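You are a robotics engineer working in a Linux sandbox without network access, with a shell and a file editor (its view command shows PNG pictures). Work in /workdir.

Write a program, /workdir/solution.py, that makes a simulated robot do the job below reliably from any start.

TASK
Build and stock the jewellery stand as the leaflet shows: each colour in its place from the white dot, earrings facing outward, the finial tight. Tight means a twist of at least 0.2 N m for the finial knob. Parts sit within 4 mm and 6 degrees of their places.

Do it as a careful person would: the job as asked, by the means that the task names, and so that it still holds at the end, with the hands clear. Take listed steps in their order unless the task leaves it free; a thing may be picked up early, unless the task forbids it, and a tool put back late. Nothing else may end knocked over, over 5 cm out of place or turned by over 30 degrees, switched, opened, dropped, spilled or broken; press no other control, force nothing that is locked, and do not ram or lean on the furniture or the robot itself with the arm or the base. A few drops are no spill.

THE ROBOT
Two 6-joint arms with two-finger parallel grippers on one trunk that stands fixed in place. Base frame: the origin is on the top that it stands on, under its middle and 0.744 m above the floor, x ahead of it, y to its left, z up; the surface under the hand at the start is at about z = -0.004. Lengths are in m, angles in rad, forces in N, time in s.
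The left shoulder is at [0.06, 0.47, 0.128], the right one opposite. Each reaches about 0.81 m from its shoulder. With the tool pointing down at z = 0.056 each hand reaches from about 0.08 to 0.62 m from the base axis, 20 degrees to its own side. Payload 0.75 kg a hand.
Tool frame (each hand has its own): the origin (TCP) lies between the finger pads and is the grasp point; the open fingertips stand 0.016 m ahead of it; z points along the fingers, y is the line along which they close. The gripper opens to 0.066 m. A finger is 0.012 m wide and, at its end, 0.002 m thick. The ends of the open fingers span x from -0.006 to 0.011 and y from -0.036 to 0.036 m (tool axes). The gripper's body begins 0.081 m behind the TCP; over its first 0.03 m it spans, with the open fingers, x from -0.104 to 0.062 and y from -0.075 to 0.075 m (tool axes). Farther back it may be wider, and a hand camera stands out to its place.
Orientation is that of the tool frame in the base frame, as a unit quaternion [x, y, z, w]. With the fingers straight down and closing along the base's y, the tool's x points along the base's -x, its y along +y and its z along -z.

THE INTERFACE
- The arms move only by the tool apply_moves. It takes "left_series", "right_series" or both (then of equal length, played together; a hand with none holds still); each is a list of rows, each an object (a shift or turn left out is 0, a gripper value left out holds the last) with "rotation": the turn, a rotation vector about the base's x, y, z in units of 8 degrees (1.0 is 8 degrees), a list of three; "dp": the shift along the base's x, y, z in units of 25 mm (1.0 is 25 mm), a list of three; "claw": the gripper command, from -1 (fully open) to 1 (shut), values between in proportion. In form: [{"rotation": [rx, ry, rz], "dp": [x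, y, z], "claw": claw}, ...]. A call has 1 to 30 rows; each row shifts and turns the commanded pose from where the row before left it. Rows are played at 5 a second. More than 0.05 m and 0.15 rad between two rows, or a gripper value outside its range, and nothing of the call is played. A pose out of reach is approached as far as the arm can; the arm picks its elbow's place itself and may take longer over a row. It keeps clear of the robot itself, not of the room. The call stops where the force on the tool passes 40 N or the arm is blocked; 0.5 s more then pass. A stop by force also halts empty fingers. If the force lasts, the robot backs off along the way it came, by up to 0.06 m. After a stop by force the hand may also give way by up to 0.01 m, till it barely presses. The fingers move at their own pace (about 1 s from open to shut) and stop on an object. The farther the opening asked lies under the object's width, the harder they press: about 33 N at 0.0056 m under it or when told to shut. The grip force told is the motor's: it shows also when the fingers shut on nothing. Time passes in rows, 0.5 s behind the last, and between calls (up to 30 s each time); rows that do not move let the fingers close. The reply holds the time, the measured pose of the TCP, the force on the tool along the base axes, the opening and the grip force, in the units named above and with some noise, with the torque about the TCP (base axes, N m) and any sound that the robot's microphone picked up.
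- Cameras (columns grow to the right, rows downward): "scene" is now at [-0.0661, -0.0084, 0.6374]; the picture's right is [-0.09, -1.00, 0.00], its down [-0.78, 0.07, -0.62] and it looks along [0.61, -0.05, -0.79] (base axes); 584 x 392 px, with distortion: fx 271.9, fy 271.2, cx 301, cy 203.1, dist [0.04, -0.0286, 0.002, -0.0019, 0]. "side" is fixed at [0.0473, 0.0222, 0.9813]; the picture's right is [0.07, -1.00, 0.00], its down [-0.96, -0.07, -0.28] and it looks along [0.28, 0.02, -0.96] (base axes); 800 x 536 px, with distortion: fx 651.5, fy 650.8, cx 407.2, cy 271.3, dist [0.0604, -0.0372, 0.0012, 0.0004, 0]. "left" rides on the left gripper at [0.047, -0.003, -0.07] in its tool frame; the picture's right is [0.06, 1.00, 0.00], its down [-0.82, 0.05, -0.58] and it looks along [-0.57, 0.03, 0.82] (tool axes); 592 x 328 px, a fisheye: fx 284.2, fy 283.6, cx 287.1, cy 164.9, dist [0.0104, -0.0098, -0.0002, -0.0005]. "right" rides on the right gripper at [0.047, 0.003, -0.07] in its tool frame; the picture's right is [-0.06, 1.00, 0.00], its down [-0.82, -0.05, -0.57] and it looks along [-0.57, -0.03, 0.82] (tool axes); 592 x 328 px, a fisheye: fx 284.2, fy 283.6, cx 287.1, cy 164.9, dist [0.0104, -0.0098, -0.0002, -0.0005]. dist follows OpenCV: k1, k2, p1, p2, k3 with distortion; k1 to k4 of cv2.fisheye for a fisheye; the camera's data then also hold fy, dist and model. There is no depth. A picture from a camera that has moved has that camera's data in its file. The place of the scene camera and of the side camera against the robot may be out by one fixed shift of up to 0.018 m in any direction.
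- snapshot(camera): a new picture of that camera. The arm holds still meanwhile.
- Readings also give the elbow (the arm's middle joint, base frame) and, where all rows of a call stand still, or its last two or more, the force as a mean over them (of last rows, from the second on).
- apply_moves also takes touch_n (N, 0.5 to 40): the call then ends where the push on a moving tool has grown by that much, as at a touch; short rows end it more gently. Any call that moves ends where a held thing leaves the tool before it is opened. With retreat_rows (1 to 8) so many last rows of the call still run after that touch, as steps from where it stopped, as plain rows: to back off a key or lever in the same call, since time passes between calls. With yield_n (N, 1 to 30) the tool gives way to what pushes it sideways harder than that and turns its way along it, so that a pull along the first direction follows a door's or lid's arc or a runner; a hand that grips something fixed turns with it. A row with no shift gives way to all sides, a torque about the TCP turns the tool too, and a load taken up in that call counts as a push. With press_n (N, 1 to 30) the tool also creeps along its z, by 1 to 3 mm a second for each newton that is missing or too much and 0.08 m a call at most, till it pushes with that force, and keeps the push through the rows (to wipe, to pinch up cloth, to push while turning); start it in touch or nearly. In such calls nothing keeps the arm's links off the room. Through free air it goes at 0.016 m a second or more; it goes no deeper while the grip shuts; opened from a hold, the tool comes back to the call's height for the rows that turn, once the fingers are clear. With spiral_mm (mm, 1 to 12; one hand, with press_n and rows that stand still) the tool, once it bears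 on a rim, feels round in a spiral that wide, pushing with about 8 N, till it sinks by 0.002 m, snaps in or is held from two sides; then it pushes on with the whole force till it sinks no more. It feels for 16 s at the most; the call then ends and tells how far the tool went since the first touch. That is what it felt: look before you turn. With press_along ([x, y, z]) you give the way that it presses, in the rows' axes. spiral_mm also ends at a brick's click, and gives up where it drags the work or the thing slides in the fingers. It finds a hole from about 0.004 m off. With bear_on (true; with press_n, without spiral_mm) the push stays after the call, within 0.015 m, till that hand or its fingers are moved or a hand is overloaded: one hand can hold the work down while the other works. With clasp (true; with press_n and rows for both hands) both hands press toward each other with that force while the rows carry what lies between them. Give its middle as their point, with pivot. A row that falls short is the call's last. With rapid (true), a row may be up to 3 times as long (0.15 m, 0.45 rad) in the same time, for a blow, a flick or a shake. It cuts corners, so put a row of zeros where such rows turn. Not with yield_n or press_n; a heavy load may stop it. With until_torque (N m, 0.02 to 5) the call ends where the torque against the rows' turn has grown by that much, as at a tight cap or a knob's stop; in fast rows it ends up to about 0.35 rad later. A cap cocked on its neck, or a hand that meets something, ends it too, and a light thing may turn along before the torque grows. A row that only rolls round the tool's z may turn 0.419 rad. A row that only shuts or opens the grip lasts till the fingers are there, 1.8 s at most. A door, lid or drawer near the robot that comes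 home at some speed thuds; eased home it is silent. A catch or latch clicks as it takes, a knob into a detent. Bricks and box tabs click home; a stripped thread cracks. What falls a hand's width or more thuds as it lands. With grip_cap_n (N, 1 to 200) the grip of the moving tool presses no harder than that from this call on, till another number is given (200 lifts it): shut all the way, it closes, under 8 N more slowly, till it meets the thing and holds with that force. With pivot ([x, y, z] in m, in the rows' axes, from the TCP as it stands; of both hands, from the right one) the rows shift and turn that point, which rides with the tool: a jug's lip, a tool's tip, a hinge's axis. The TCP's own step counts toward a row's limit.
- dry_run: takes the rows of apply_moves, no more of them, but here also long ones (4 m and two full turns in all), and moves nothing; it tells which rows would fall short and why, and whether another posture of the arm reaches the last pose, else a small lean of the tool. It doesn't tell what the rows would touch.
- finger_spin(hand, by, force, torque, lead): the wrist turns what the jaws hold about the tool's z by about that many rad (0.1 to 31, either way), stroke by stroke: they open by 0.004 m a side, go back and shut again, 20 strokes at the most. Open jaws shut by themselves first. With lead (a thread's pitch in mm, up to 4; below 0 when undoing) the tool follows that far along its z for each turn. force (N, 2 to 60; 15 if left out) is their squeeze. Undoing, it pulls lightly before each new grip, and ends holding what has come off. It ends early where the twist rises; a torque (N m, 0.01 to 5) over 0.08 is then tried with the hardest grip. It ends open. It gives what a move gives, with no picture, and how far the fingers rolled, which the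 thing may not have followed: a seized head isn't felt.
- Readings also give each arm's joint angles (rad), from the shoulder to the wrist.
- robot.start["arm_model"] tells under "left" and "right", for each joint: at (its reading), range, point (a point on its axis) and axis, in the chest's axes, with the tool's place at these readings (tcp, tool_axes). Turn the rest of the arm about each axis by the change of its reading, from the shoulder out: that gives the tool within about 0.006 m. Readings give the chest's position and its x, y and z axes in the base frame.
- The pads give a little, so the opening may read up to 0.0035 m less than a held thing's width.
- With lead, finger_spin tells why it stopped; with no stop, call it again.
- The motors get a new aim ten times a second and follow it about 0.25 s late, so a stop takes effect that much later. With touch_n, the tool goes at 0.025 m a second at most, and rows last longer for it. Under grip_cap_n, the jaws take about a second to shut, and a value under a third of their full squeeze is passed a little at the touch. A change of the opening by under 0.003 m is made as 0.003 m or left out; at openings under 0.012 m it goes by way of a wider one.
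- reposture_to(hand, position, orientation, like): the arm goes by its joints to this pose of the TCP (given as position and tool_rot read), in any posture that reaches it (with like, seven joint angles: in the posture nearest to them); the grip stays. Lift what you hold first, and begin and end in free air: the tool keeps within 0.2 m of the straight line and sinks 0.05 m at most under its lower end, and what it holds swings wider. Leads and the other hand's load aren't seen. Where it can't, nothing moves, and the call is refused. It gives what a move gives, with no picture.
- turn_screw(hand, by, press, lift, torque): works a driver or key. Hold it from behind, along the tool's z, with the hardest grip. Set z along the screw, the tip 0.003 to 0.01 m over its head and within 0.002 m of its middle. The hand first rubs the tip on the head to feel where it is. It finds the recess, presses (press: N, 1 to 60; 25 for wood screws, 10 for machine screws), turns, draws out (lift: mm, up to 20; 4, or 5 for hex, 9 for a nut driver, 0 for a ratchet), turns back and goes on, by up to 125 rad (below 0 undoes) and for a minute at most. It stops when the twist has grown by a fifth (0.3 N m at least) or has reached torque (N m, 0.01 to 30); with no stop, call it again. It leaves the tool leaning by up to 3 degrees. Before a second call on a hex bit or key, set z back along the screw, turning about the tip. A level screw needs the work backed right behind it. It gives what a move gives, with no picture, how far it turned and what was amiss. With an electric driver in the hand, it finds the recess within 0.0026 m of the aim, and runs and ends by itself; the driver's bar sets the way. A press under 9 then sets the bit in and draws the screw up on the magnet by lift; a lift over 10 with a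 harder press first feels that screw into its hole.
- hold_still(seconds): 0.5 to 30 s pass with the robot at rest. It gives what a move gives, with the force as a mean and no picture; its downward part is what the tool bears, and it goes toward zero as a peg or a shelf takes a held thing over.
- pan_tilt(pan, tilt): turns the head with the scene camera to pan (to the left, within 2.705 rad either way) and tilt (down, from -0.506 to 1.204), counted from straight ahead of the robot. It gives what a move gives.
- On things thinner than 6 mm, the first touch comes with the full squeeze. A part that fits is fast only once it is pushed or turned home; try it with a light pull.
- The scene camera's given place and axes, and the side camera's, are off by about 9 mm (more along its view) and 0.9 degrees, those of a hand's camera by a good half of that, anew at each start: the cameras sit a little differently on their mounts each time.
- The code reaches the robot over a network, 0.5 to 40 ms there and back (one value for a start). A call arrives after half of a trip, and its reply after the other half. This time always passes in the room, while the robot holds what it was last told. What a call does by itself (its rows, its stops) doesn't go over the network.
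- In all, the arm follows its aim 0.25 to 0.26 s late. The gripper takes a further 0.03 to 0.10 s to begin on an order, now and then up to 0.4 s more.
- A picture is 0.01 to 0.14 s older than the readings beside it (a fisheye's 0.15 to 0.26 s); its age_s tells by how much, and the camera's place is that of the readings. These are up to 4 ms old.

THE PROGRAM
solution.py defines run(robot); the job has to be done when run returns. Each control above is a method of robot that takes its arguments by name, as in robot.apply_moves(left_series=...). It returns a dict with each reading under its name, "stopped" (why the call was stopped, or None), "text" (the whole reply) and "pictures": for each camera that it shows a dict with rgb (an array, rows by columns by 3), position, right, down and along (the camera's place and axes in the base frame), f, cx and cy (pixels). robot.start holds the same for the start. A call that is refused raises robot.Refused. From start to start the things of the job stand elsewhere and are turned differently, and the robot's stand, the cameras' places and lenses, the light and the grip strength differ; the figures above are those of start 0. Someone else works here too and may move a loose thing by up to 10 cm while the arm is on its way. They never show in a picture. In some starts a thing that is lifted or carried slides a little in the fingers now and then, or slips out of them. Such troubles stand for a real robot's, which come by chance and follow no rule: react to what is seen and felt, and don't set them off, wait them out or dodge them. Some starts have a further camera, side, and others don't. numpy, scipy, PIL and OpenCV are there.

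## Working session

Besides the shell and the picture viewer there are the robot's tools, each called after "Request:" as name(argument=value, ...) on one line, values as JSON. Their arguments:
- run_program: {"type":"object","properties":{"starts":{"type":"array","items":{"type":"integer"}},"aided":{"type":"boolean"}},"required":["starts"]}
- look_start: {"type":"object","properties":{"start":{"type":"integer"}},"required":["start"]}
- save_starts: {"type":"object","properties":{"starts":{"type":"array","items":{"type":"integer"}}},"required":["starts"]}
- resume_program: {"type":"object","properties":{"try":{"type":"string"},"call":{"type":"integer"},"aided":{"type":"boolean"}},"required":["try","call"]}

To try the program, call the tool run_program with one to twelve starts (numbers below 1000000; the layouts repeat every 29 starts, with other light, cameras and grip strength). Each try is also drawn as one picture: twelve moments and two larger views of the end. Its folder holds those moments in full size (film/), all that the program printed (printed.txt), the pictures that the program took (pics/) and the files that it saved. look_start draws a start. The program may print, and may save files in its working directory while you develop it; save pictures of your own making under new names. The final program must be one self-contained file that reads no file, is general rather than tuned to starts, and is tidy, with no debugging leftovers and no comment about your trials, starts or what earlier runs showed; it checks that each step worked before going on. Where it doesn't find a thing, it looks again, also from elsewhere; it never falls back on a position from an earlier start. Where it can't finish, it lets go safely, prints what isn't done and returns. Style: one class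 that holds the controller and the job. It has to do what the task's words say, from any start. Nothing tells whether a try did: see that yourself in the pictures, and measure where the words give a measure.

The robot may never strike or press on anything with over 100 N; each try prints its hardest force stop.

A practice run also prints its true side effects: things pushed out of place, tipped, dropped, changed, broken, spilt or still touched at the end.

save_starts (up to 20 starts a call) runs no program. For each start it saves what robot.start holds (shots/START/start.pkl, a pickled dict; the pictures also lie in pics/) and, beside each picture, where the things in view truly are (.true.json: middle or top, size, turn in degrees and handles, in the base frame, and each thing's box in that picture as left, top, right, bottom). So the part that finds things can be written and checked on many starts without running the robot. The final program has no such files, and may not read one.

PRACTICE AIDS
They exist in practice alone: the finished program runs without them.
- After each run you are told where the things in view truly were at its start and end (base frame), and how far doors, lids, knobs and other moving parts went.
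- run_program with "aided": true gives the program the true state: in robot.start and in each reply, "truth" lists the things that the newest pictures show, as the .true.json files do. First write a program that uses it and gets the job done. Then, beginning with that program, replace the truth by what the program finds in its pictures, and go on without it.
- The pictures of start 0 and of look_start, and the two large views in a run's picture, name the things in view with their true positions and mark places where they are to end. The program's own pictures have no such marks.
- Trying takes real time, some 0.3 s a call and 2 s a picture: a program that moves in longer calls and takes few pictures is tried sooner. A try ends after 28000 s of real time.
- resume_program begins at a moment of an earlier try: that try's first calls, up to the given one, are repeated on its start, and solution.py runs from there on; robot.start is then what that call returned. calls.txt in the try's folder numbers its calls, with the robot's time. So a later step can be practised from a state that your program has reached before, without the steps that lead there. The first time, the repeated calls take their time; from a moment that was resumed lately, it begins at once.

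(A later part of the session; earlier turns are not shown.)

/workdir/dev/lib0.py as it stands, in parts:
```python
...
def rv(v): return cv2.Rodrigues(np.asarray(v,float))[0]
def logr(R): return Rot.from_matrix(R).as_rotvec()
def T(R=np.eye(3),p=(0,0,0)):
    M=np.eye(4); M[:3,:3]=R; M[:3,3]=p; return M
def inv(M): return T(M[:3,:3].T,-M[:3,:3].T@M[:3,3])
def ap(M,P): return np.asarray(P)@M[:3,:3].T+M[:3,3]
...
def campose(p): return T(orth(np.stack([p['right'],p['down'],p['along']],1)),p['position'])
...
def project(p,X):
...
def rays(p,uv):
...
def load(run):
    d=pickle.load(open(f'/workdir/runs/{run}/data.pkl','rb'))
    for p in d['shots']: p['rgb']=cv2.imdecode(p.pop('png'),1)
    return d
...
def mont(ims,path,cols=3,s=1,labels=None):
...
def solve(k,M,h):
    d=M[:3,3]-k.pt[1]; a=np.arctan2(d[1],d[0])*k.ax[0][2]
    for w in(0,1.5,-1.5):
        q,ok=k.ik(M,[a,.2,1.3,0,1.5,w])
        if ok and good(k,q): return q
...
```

```bash
cd /workdir/dev; python3 -c "
from lib0 import *
d=load('006_start0'); S=d['shots']
print([(i,p['tag']) for i,p in enumerate(S)])
def m(ix,f): mont([S[i]['rgb'][::-1,::-1] for i in ix],f,labels=ix)
m([2,4,6,8,10,14,19,22,24,26,28,29],'/tmp/v/a.png')
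m([30,31,33,35,37,38]+list(range(len(S)-6,len(S))),'/tmp/v/b.png')
"
```

```text
[(0, 'clear'), (1, 'clear'), (2, 'tier'), (3, 'tier'), (4, 'tier'), (5, 'tier'), (6, 'card'), (7, 'card'), (8, 'card'), (9, 'card'), (10, 'sign'), (11, 'sign'), (12, 'sign'), (13, 'sign'), (14, 'base'), (15, 'base'), (16, 'base'), (17, 'base'), (18, 'base'), (19, 'cone'), (20, 'cone'), (21, 'cone'), (22, 'ring'), (23, 'ring'), (24, 'post'), (25, 'post'), (26, 'postfoot'), (27, 'postfoot'), (28, 'posttop'), (29, 'posttop'), (30, 'posttop'), (31, 'postmid'), (32, 'postmid'), (33, 'fin'), (34, 'fin'), (35, 'fin'), (36, 'fin'), (37, 'cone'), (38, 'cone'), (39, 'cone'), (40, 'leaf'), (41, 'leaf'), (42, 'leaf'), (43, 'leaf'), (44, 'leaf'), (45, 'hand'), (46, 'hand'), (47, 'hand')]
```

View /tmp/v/a.png

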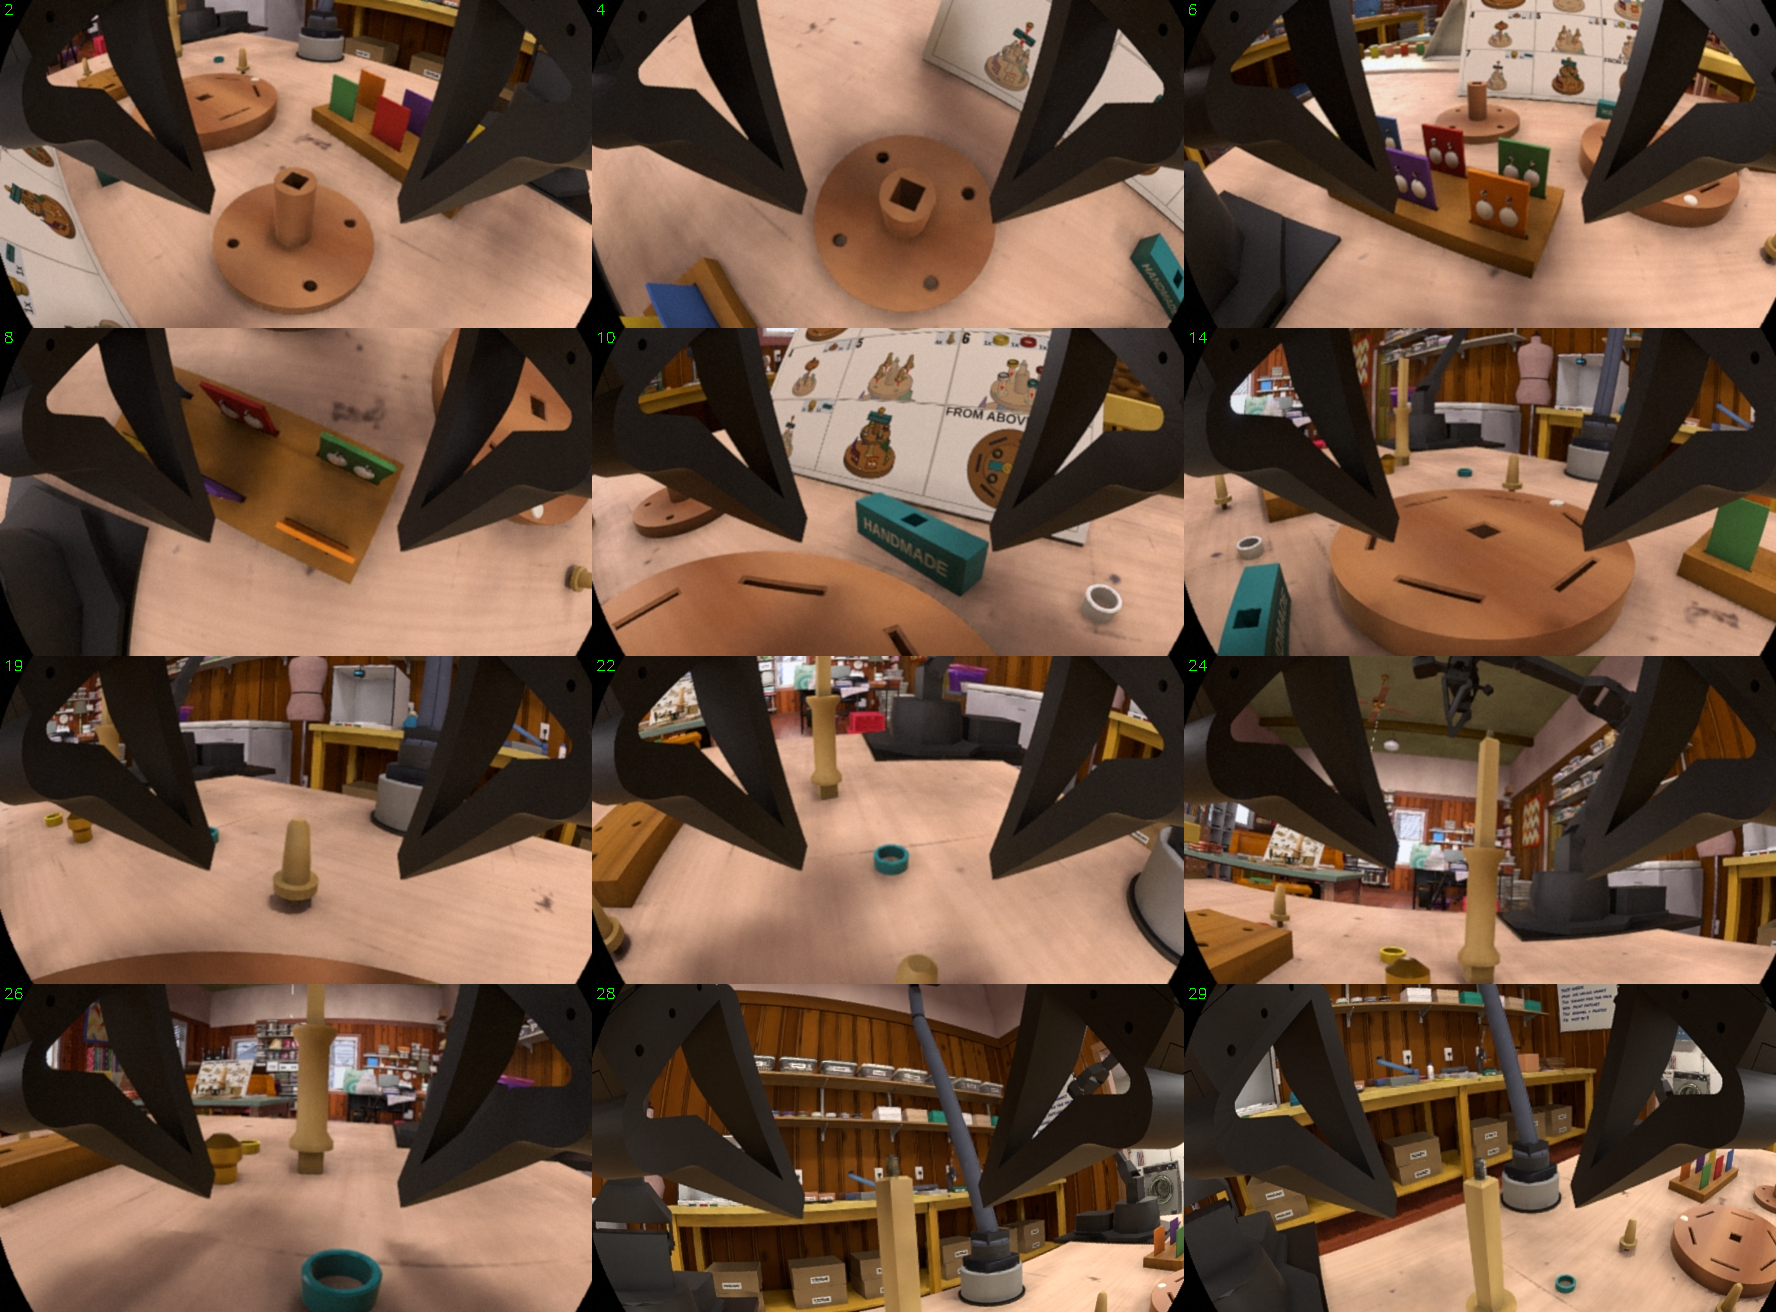

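View /tmp/v/b.png

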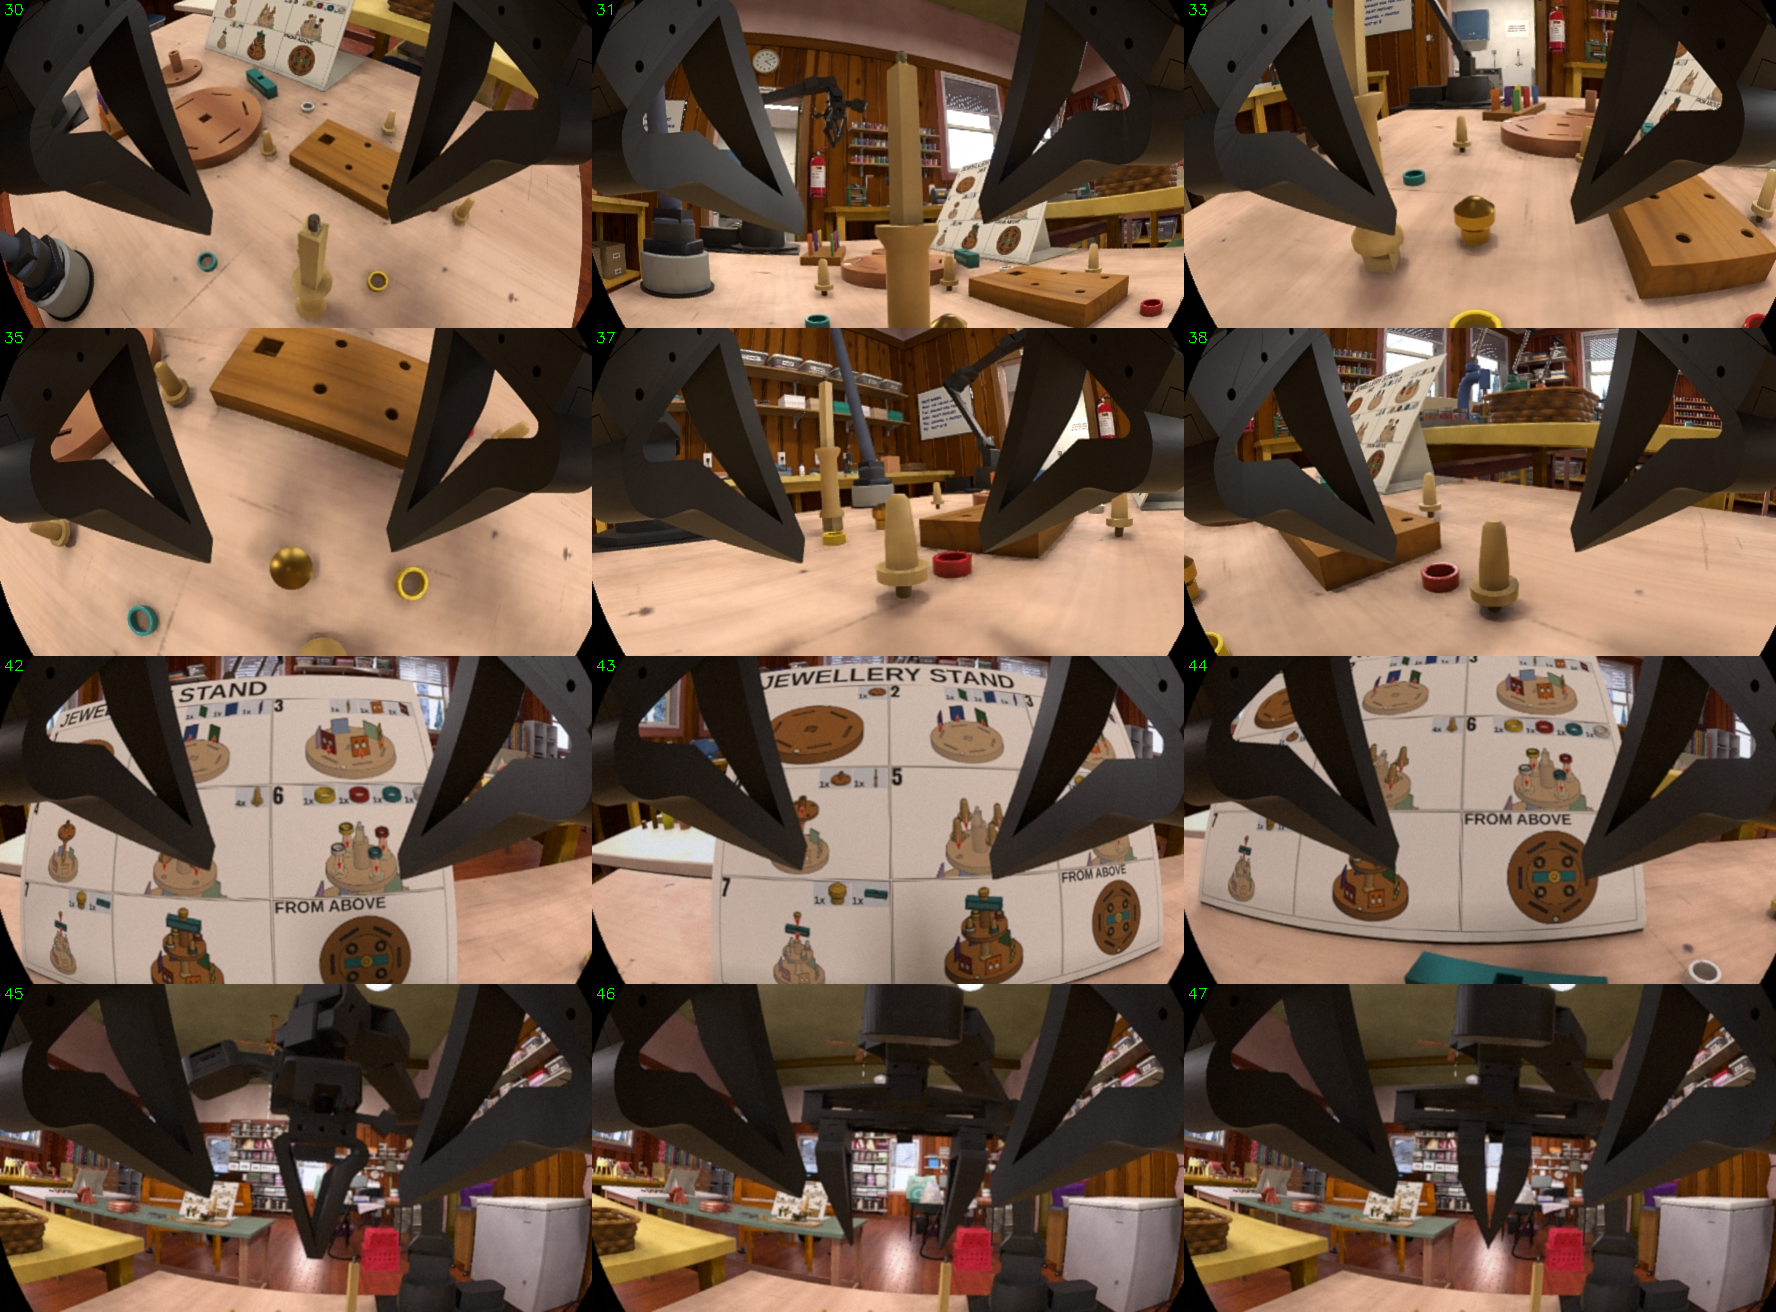

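```bash
cd /workdir/dev; python3 -c "
from lib0 import *
d=load('006_start0'); S=d['shots']
def c(i,x,y,w=60,h=60): 
    im=S[i]['rgb'][::-1,::-1]; return im[max(0,y-h):y+h,x-w:x+w]
mont([c(37,310,220),c(33,292,220),c(28,302,200),c(26,312,150),c(6,315,200),c(8,320,200),c(10,190,255),c(4,315,190),c(42,358,190),c(42,352,85),c(43,375,75),c(44,368,220)],'/tmp/v/a.png',4,3.3)
"
python3 - <<'E'
import cv2,numpy as np
ims=[]
for s in range(29):
    im=cv2.imread(f'/workdir/shots/{s}/pics/000_side.png'); ims.append(cv2.resize(im,(320,214),interpolation=cv2.INTER_AREA))
ims.append(ims[0]*0)
cv2.imwrite('/tmp/v/b.png',np.vstack([np.hstack(ims[i:i+5]) for i in range(0,30,5)]))
E
```

```text
(no output)
```

View /tmp/v/a.png

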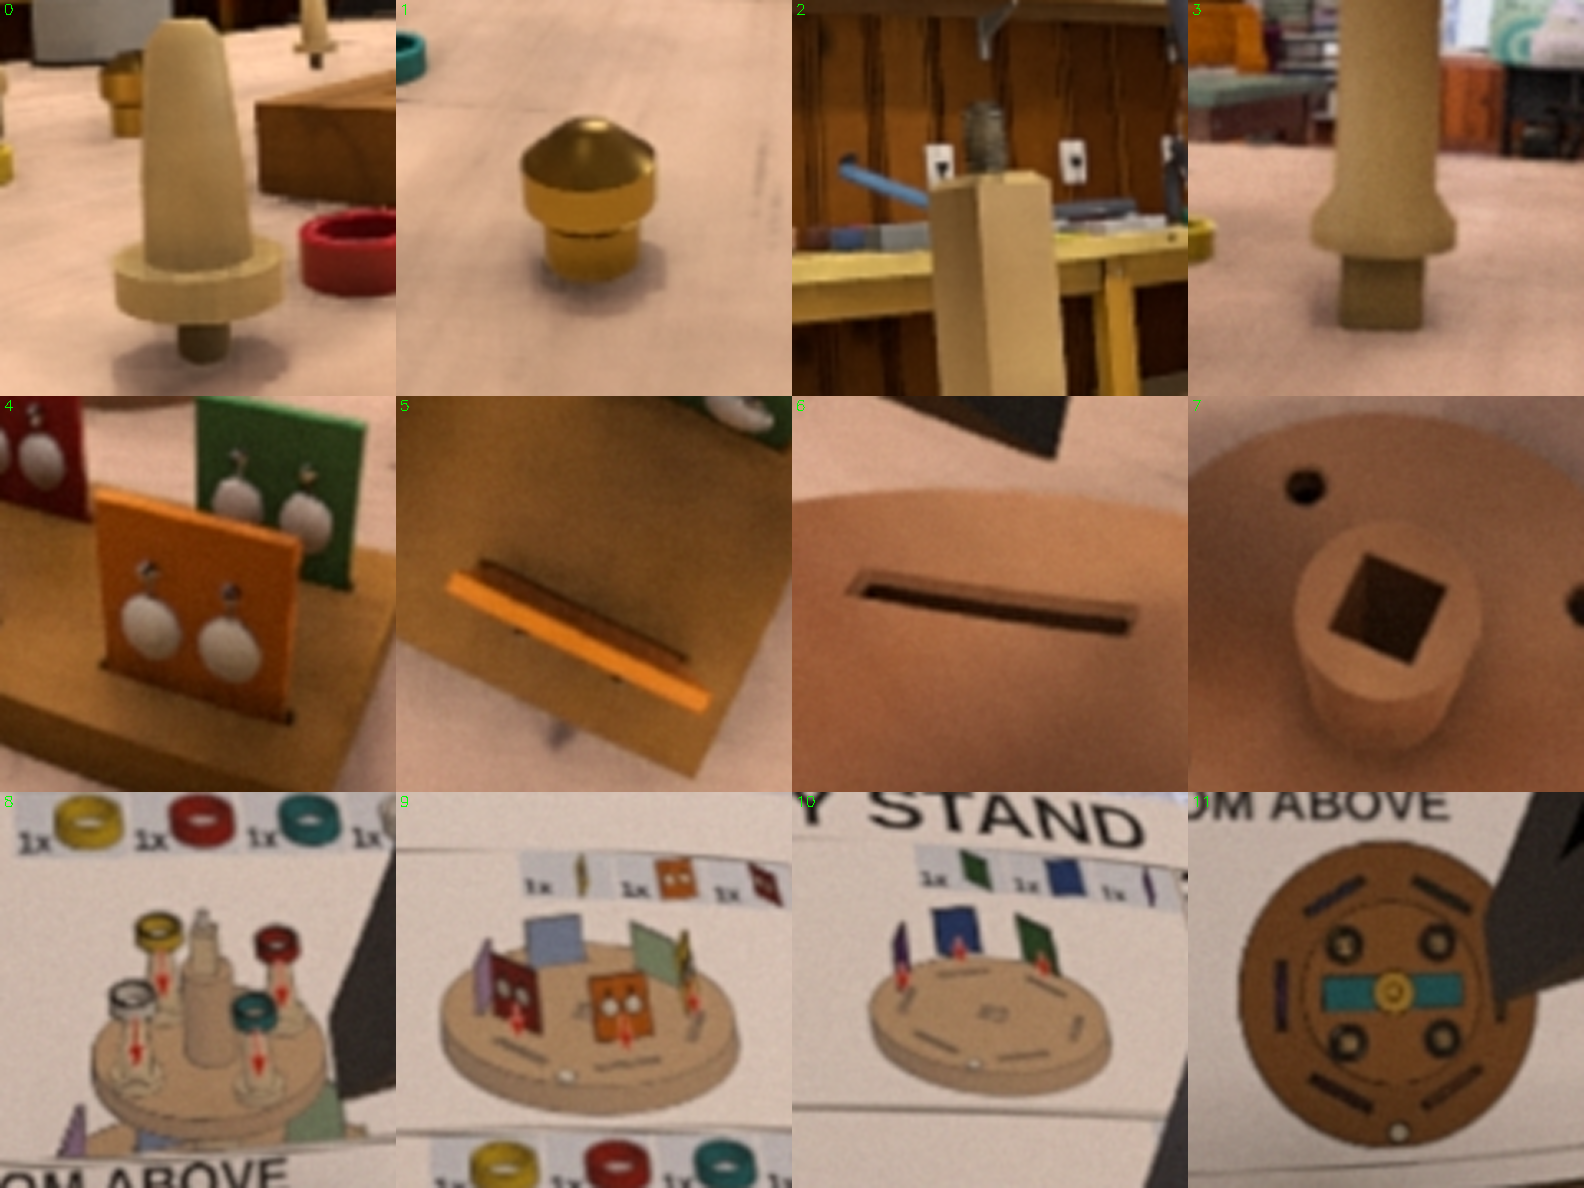

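View /tmp/v/b.png

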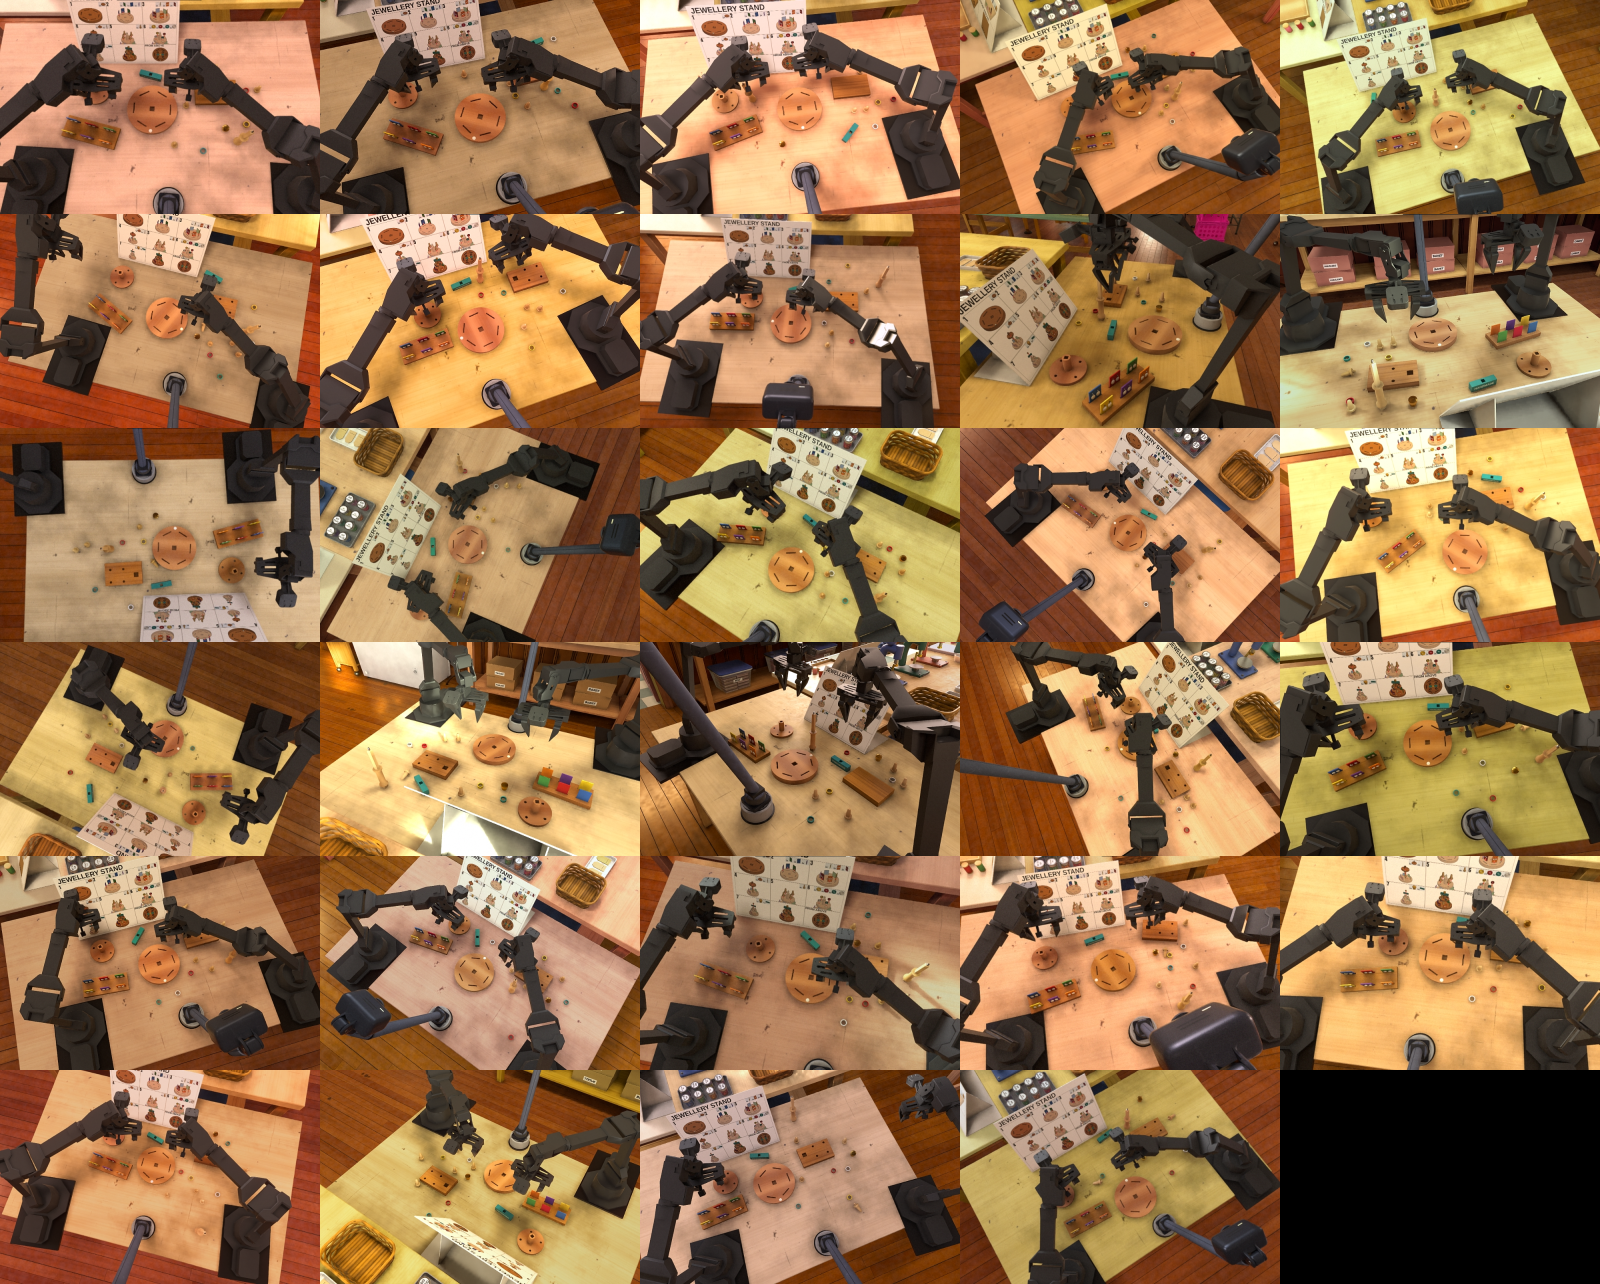

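```bash
cd /workdir/dev; cat > vis0.py <<'E'
from lib0 import *
def se3(x): return T(rv(x[3:6]),x[:3])
def log3(M): return np.r_[M[:3,3],logr(M[:3,:3])]
def sample(im,uv):
    uv=np.asarray(uv,np.float32); sh=uv.shape[:-1]; f=uv.reshape(-1,2); n=len(f)
    f=np.vstack([f,np.zeros((-n%1024,2),np.float32)]).reshape(-1,1024,2)
    o=cv2.remap(im,f,None,cv2.INTER_LINEAR)
    return o.reshape((-1,)+im.shape[2:])[:n].reshape(sh+im.shape[2:])
class View:
    def __init__(s,p,mask=None):
        s.p=p; s.M=campose(p); s.rgb=p['rgb']
        s.im=cv2.GaussianBlur(p['rgb'].astype(np.float32),(0,0),.6)
        gx=cv2.Scharr(s.im,-1,1,0)/32; gy=cv2.Scharr(s.im,-1,0,1)/32
        s.gx,s.gy=gx,gy
        xx,yy,xy=(gx*gx).sum(2),(gy*gy).sum(2),(gx*gy).sum(2)
        s.ok=np.ones(xx.shape,np.float32) if mask is None else (~mask).astype(np.float32)
        s.ok[:2]=s.ok[-2:]=s.ok[:,:2]=s.ok[:,-2:]=0
        s.ori=np.dstack([xx-yy,2*xy])*(s.ok/(xx+yy+36))[...,None]
def circle(r,z,n,c=(0,0),pol=0,w=1):
    a=(np.arange(n)+.5)*2*np.pi/n; u=np.c_[np.cos(a),np.sin(a),0*a]
    return np.c_[u*r+[c[0],c[1],z],-u[:,1],u[:,0],0*a,pol+0*a,w+0*a]
def line(a,b,n,pol=0,w=1):
    a,b=np.array(a,float),np.array(b,float); t=((np.arange(n)+1)/(n+1))[:,None]
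    return np.c_[a+(b-a)*t,np.tile(np.r_[(b-a)/np.linalg.norm(b-a),pol,w],(n,1))]
def rect(hx,hy,z,nx,ny,c=(0,0),yaw=0,pol=0,w=1):
    C=(np.array([[-hx,-hy,z],[hx,-hy,z],[hx,hy,z],[-hx,hy,z]])+[c[0],c[1],0])@rv([0,0,yaw]).T
    return np.vstack([line(C[i],C[(i+1)%4],(nx,ny)[i%2],pol,w) for i in range(4)])
def lathe(prof,eye,n=24,m=4):
    E=[circle(r,z,n) for r,z in prof if r>0]
    d=np.hypot(*eye[:2]); az=np.arctan2(eye[1],eye[0])
    for k,((r0,z0),(r1,z1)) in enumerate(zip(prof,prof[1:])):
        if z1==z0: continue
        c=(r0+(r1-r0)/(z1-z0)*(eye[2]-z0))/d
        for sg in(-1,1):
            a=az+sg*np.arccos(np.clip(c,-1,1)); u=np.array([np.cos(a),np.sin(a)])
            E.append(line(np.r_[u*r0,z0],np.r_[u*r1,z1],m if np.isscalar(m) else m[k],w=float(abs(c)<.98)))
    return np.vstack(E)
def box(hx,hy,z0,z1,nx,ny,nz):
    return np.vstack([rect(hx,hy,z0,nx,ny),rect(hx,hy,z1,nx,ny)]+[line([a*hx,b*hy,z0],[a*hx,b*hy,z1],nz) for a in(-1,1) for b in(-1,1)])
def in_lathe(prof,X,e=1.5e-4):
    r,z=np.array(prof).T
    return (X[...,2]>z[0]+e)&(X[...,2]<z[-1]-e)&(np.hypot(X[...,0],X[...,1])<np.interp(X[...,2],z,r)-e)
def in_box(hx,hy,z0,z1,X,e=1e-4): return (np.abs(X[...,0])<hx-e)&(np.abs(X[...,1])<hy-e)&(X[...,2]>z0+e)&(X[...,2]<z1-e)
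STEPS=np.r_[.0005,.001,np.arange(.0015,.02,.0015),np.arange(.02,.2,.003)]
def march(E,eye):
    d=eye-E[:,:3]; d/=np.linalg.norm(d,axis=1,keepdims=True)
    return E[:,None,:3]+d[:,None]*STEPS[None,:,None]
def near(E,eye): return ((eye-E[:,:3])[:,:2]*np.c_[E[:,4],-E[:,3]]).sum(1)>0
def image_edges(v,M,E):
    X=ap(M,E[:,:3]); uv=project(v.p,X); t=project(v.p,X+E[:,3:6]@M[:3,:3].T*1e-4)-uv
    t/=np.linalg.norm(t,axis=1,keepdims=True)+1e-12
    return X,uv,np.c_[-t[:,1],t[:,0]]
def match(v,uv,n,pol,reach):
    o=np.arange(-reach-.5,reach+.51,.5); Q=uv[:,None]+n[:,None]*o[None,:,None]
    g=sample(v.gx,Q)*n[:,None,:1]+sample(v.gy,Q)*n[:,None,1:]
    m=np.linalg.norm(g,axis=2)*(g.sum(2)*pol[:,None]>=0)
    pk=(m[:,1:-1]>=m[:,:-2])&(m[:,1:-1]>m[:,2:])
    sc=np.sqrt(m[:,1:-1])*pk*np.exp(-.5*(o[1:-1]/reach)**2); k=sc.argmax(1)+1; i=np.arange(len(k))
    a,b,c=m[i,np.maximum(k-2,0)],m[i,k],m[i,np.minimum(k+2,len(o)-1)]
    off=o[k]+np.clip(.5*(a-c)/np.minimum(a-2*b+c,-1e-6),-.5,.5)
    seen=sample(v.ok,uv+n*off[:,None])*sample(v.ok,uv)>.99
    return off,seen*(sc.max(1)>0)*b*b/(b*b+36),seen
def jac(v,M,P,n):
    X=ap(M,P); uv=project(v.p,X)
    G=np.stack([((project(v.p,X+M[:3,k]*1e-5)-uv)*n).sum(1)/1e-5 for k in range(3)],1)
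    return np.c_[G,np.cross(P,G)]
def fit(v,model,M,sig,reaches=(6,4,3,2,1.5,1.5)):
    M0=M; W=np.diag(1/np.array(sig)**2)
    for reach in reaches:
        E=model(inv(M)[:3,3]); X,uv,n=image_edges(v,M,E); off,w,seen=match(v,uv,n,E[:,6],reach); w=w*E[:,7]
        A=jac(v,M,E[:,:3],n); x=np.zeros(6); x0=log3(inv(M)@M0)
        for c in(1,.6,.4,.3):
            r=off-A@x; ww=w/(1+(r/(c*reach))**2)**2/.5**2; H=(A*ww[:,None]).T@A
            x=np.linalg.solve(H+W,A.T@(ww*off)+W@x0)
        M=M@se3(x)
    r=off-A@x
    return M,H,(w*np.exp(-r*r/2/.7**2)).sum()/max((seen*E[:,7]).sum(),1),(seen*E[:,7]).sum()
def search(v,model,M,span,step=1.5,rolls=(0,),blur=1):
    best=None; o=np.arange(-span,span+.1,step); G=np.stack(np.meshgrid(o,o),-1).reshape(-1,2); ori=cv2.GaussianBlur(v.ori,(0,0),blur)
    for a in rolls:
        Ma=M@se3([0,0,0,0,0,a]); E=model(inv(Ma)[:3,3]); E=E[E[:,7]>0]; X,uv,n=image_edges(v,Ma,E)
        c=np.c_[n[:,0]**2-n[:,1]**2,2*n[:,0]*n[:,1]]*E[:,7:]
        sc=(sample(ori,uv[None]+G[:,None])*c).sum((1,2))/E[:,7].sum(); k=sc.argmax()
        if best is None or sc[k]>best[0]:
            m=uv.mean(0); best=(sc[k],T(rv(np.cross(rays(v.p,m),rays(v.p,m+G[k]))))@Ma)
    return best[1]
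def draw(v,E,M,s=2,crop=True):
    X,uv,n=image_edges(v,M,E[E[:,7]>0]); im=cv2.resize(v.rgb,None,fx=s,fy=s,interpolation=cv2.INTER_CUBIC)
    U=(uv+.5)*s-.5
    for u,k in zip(U,n):
        t=np.array([k[1],-k[0]])*1.2
        if np.abs(u).max()<1e4: cv2.line(im,tuple(((u-t)*16).astype(int)),tuple(((u+t)*16).astype(int)),(0,255,255),1,cv2.LINE_AA,4)
    if crop:
        a=np.maximum(U.min(0)-12*s,0).astype(int); b=np.maximum(U.max(0)+12*s,a+9).astype(int); im=im[a[1]:b[1],a[0]:b[0]]
    return im[::-1,::-1] if v.p['model']=='fisheye' else im
def finger_mask(shots):
    A=np.array([cv2.GaussianBlur(p['rgb'],(0,0),1).max(2) for p in shots]); m=np.percentile(A,80,axis=0)<85
    return cv2.dilate(m.astype(np.uint8),np.ones((7,7)))>0
BASE=dict(R=.095,rs=.0705,L=.0205,Wd=.0022,L2=.02,W2=.0015,dz=.002,sq=.009,rd=.083,dot=.0062)
def base_model(g,s=1):
    def f(eye):
        eye=eye/s
        E=[circle(g['R'],0,90),rect(g['sq'],g['sq'],0,5,5,pol=1),circle(g['dot'],0,12,(0,-g['rd']),pol=-1)]
        for k in range(6):
            a=rect(g['Wd'],g['L'],0,1,10,(g['rs'],0),k*np.pi/3,pol=1); b=rect(g['W2'],g['L2'],-g['dz'],1,10,(g['rs'],0),k*np.pi/3,pol=1)
            d=eye-b[:,:3]; hit=(b[:,:3]+d/d[:,2:]*g['dz'])@rv([0,0,k*np.pi/3])
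            vis=(np.abs(hit[:,0]-g['rs'])<g['Wd'])&(np.abs(hit[:,1])<g['L'])
            b[:,7]=vis; a[:,7]=~vis&near(a,eye)
            E+=[a,b]
        E=np.vstack(E); E[:,:3]*=s; return E
    return f
def refine(obs,maker,g,free,s,its=4,sig=None):
    """obs: list of [view,M]; joint fit of geometry and poses"""
    g=dict(g)
    for it in range(its):
        S=np.eye(len(free))/.003**2; b=np.zeros(len(free)); rs=[]
        for o in obs:
            v=o[0]; sg=sig or [.05]*3+[.3]*3
            o[1]=M=fit(v,maker(g,s),o[1],sg,(3,2) if it<its//2 else (1.5,1.5))[0]; eye=inv(M)[:3,3]
            E=maker(g,s)(eye); X,uv,n=image_edges(v,M,E); reach=3 if it<its//2 else 1.5
            off,w,_=match(v,uv,n,E[:,6],reach); w=w*E[:,7]; rs+=list(off[w>.5]); w=w/(1+(off/(reach*.5))**2)**2/.25
            A=jac(v,M,E[:,:3],n)
            B=np.stack([((project(v.p,ap(M,maker({**g,k:g[k]+1e-5},s)(eye)[:,:3]))-uv)*n).sum(1)/1e-5 for k in free],1)
            AW=A.T*w; Hi=np.linalg.inv(AW@A+np.diag(1/np.array(sg)**2)); C=AW@B
            S+=(B.T*w)@B-C.T@Hi@C; b+=(B.T*w)@off-C.T@Hi@(AW@off)
        x=np.linalg.solve(S,b)
        for k,d in zip(free,x): g[k]+=d
    sd=np.sqrt(np.diag(np.linalg.inv(S)))
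    print(' '.join('%s=%.2f(%.2f)'%(k,g[k]*1e3,e*1e3) for k,e in zip(free,sd)),'med res',np.median(np.abs(rs)).round(3))
    return g
def tpose(t,z=None): return T(rv([0,0,np.radians(t['yaw'])]),[t['centre'][0],t['centre'][1],t['foot_top_z'][0] if z is None else z])
E
cat > c1.py <<'E'
from vis0 import *
np.set_printoptions(precision=2,suppress=True,linewidth=200)
obs=[]
for run in('005_start0','006_start0'):
    d=load(run); S=[p for p in d['shots'] if p['cam']=='left' and p['tag']=='base']
    if not obs: mask=finger_mask(S)
    t=d['start']['truth'][0]; B=tpose(t,t['foot_top_z'][1]); s=.192/.19
    for p in S:
        v=View(p,mask); mod=base_model(BASE,s); M=search(v,mod,inv(v.M)@B,36,3,np.radians([-4,-2,0,2,4]),2)
        M,H,q,n=fit(v,mod,M,[.05]*3+[.3]*3,(8,8,6,4,3,2,1.5)); e=log3(inv(v.M)@B@inv(M))
        if len(obs)%4==0: print(round(q,2),n,e[:3]*1e3,np.degrees(e[3:]))
        if q>.5: obs.append([v,M])
g=refine(obs,base_model,BASE,[k for k in BASE if k!='R'],s,8)
mont([draw(o[0],base_model(g,s)(inv(o[1])[:3,3]),o[1],2.5) for o in (obs[0],obs[-4])],'/tmp/v/a.png',2)
E
time python3 c1.py
```

```text
0.55 217.0 [ 3.65  5.57 -4.02] [ 1.31 -1.61  0.94]
0.57 234.0 [ 1.43  5.07 -1.76] [ 1.22 -1.12  1.44]
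0.55 170.0 [-4.69  6.95 -2.83] [2.07 0.8  2.16]
0.5 180.0 [ 1.33  8.42 -2.12] [ 1.82 -0.81  1.48]
0.5 220.0 [ 4.53  0.9  -2.45] [ 0.49 -1.29  1.38]
0.54 232.0 [ 5.61  3.33 -1.23] [ 0.85 -1.46  1.53]
0.5 220.0 [13.37  9.56 -2.97] [ 1.38 -2.14  2.53]
0.54 232.0 [ 3.23  1.77 -1.03] [ 0.4  -0.38  2.08]
0.52 246.0 [ 1.54  7.26 -0.98] [ 1.3  -0.3   2.13]
0.43 160.0 [ 4.02  3.32 -1.22] [-0.1  -1.78  0.2 ]
0.5 143.0 [ 1.68  7.77 -2.01] [1.66 0.11 1.98]
rs=69.05(0.02) L=20.73(0.37) Wd=3.57(3.00) L2=20.07(0.03) W2=1.91(0.01) dz=0.73(0.04) sq=9.06(0.02) rd=85.54(0.05) dot=6.38(0.04) med res 0.197
real	0m8.704s
user	0m8.536s
sys	0m0.397s
```

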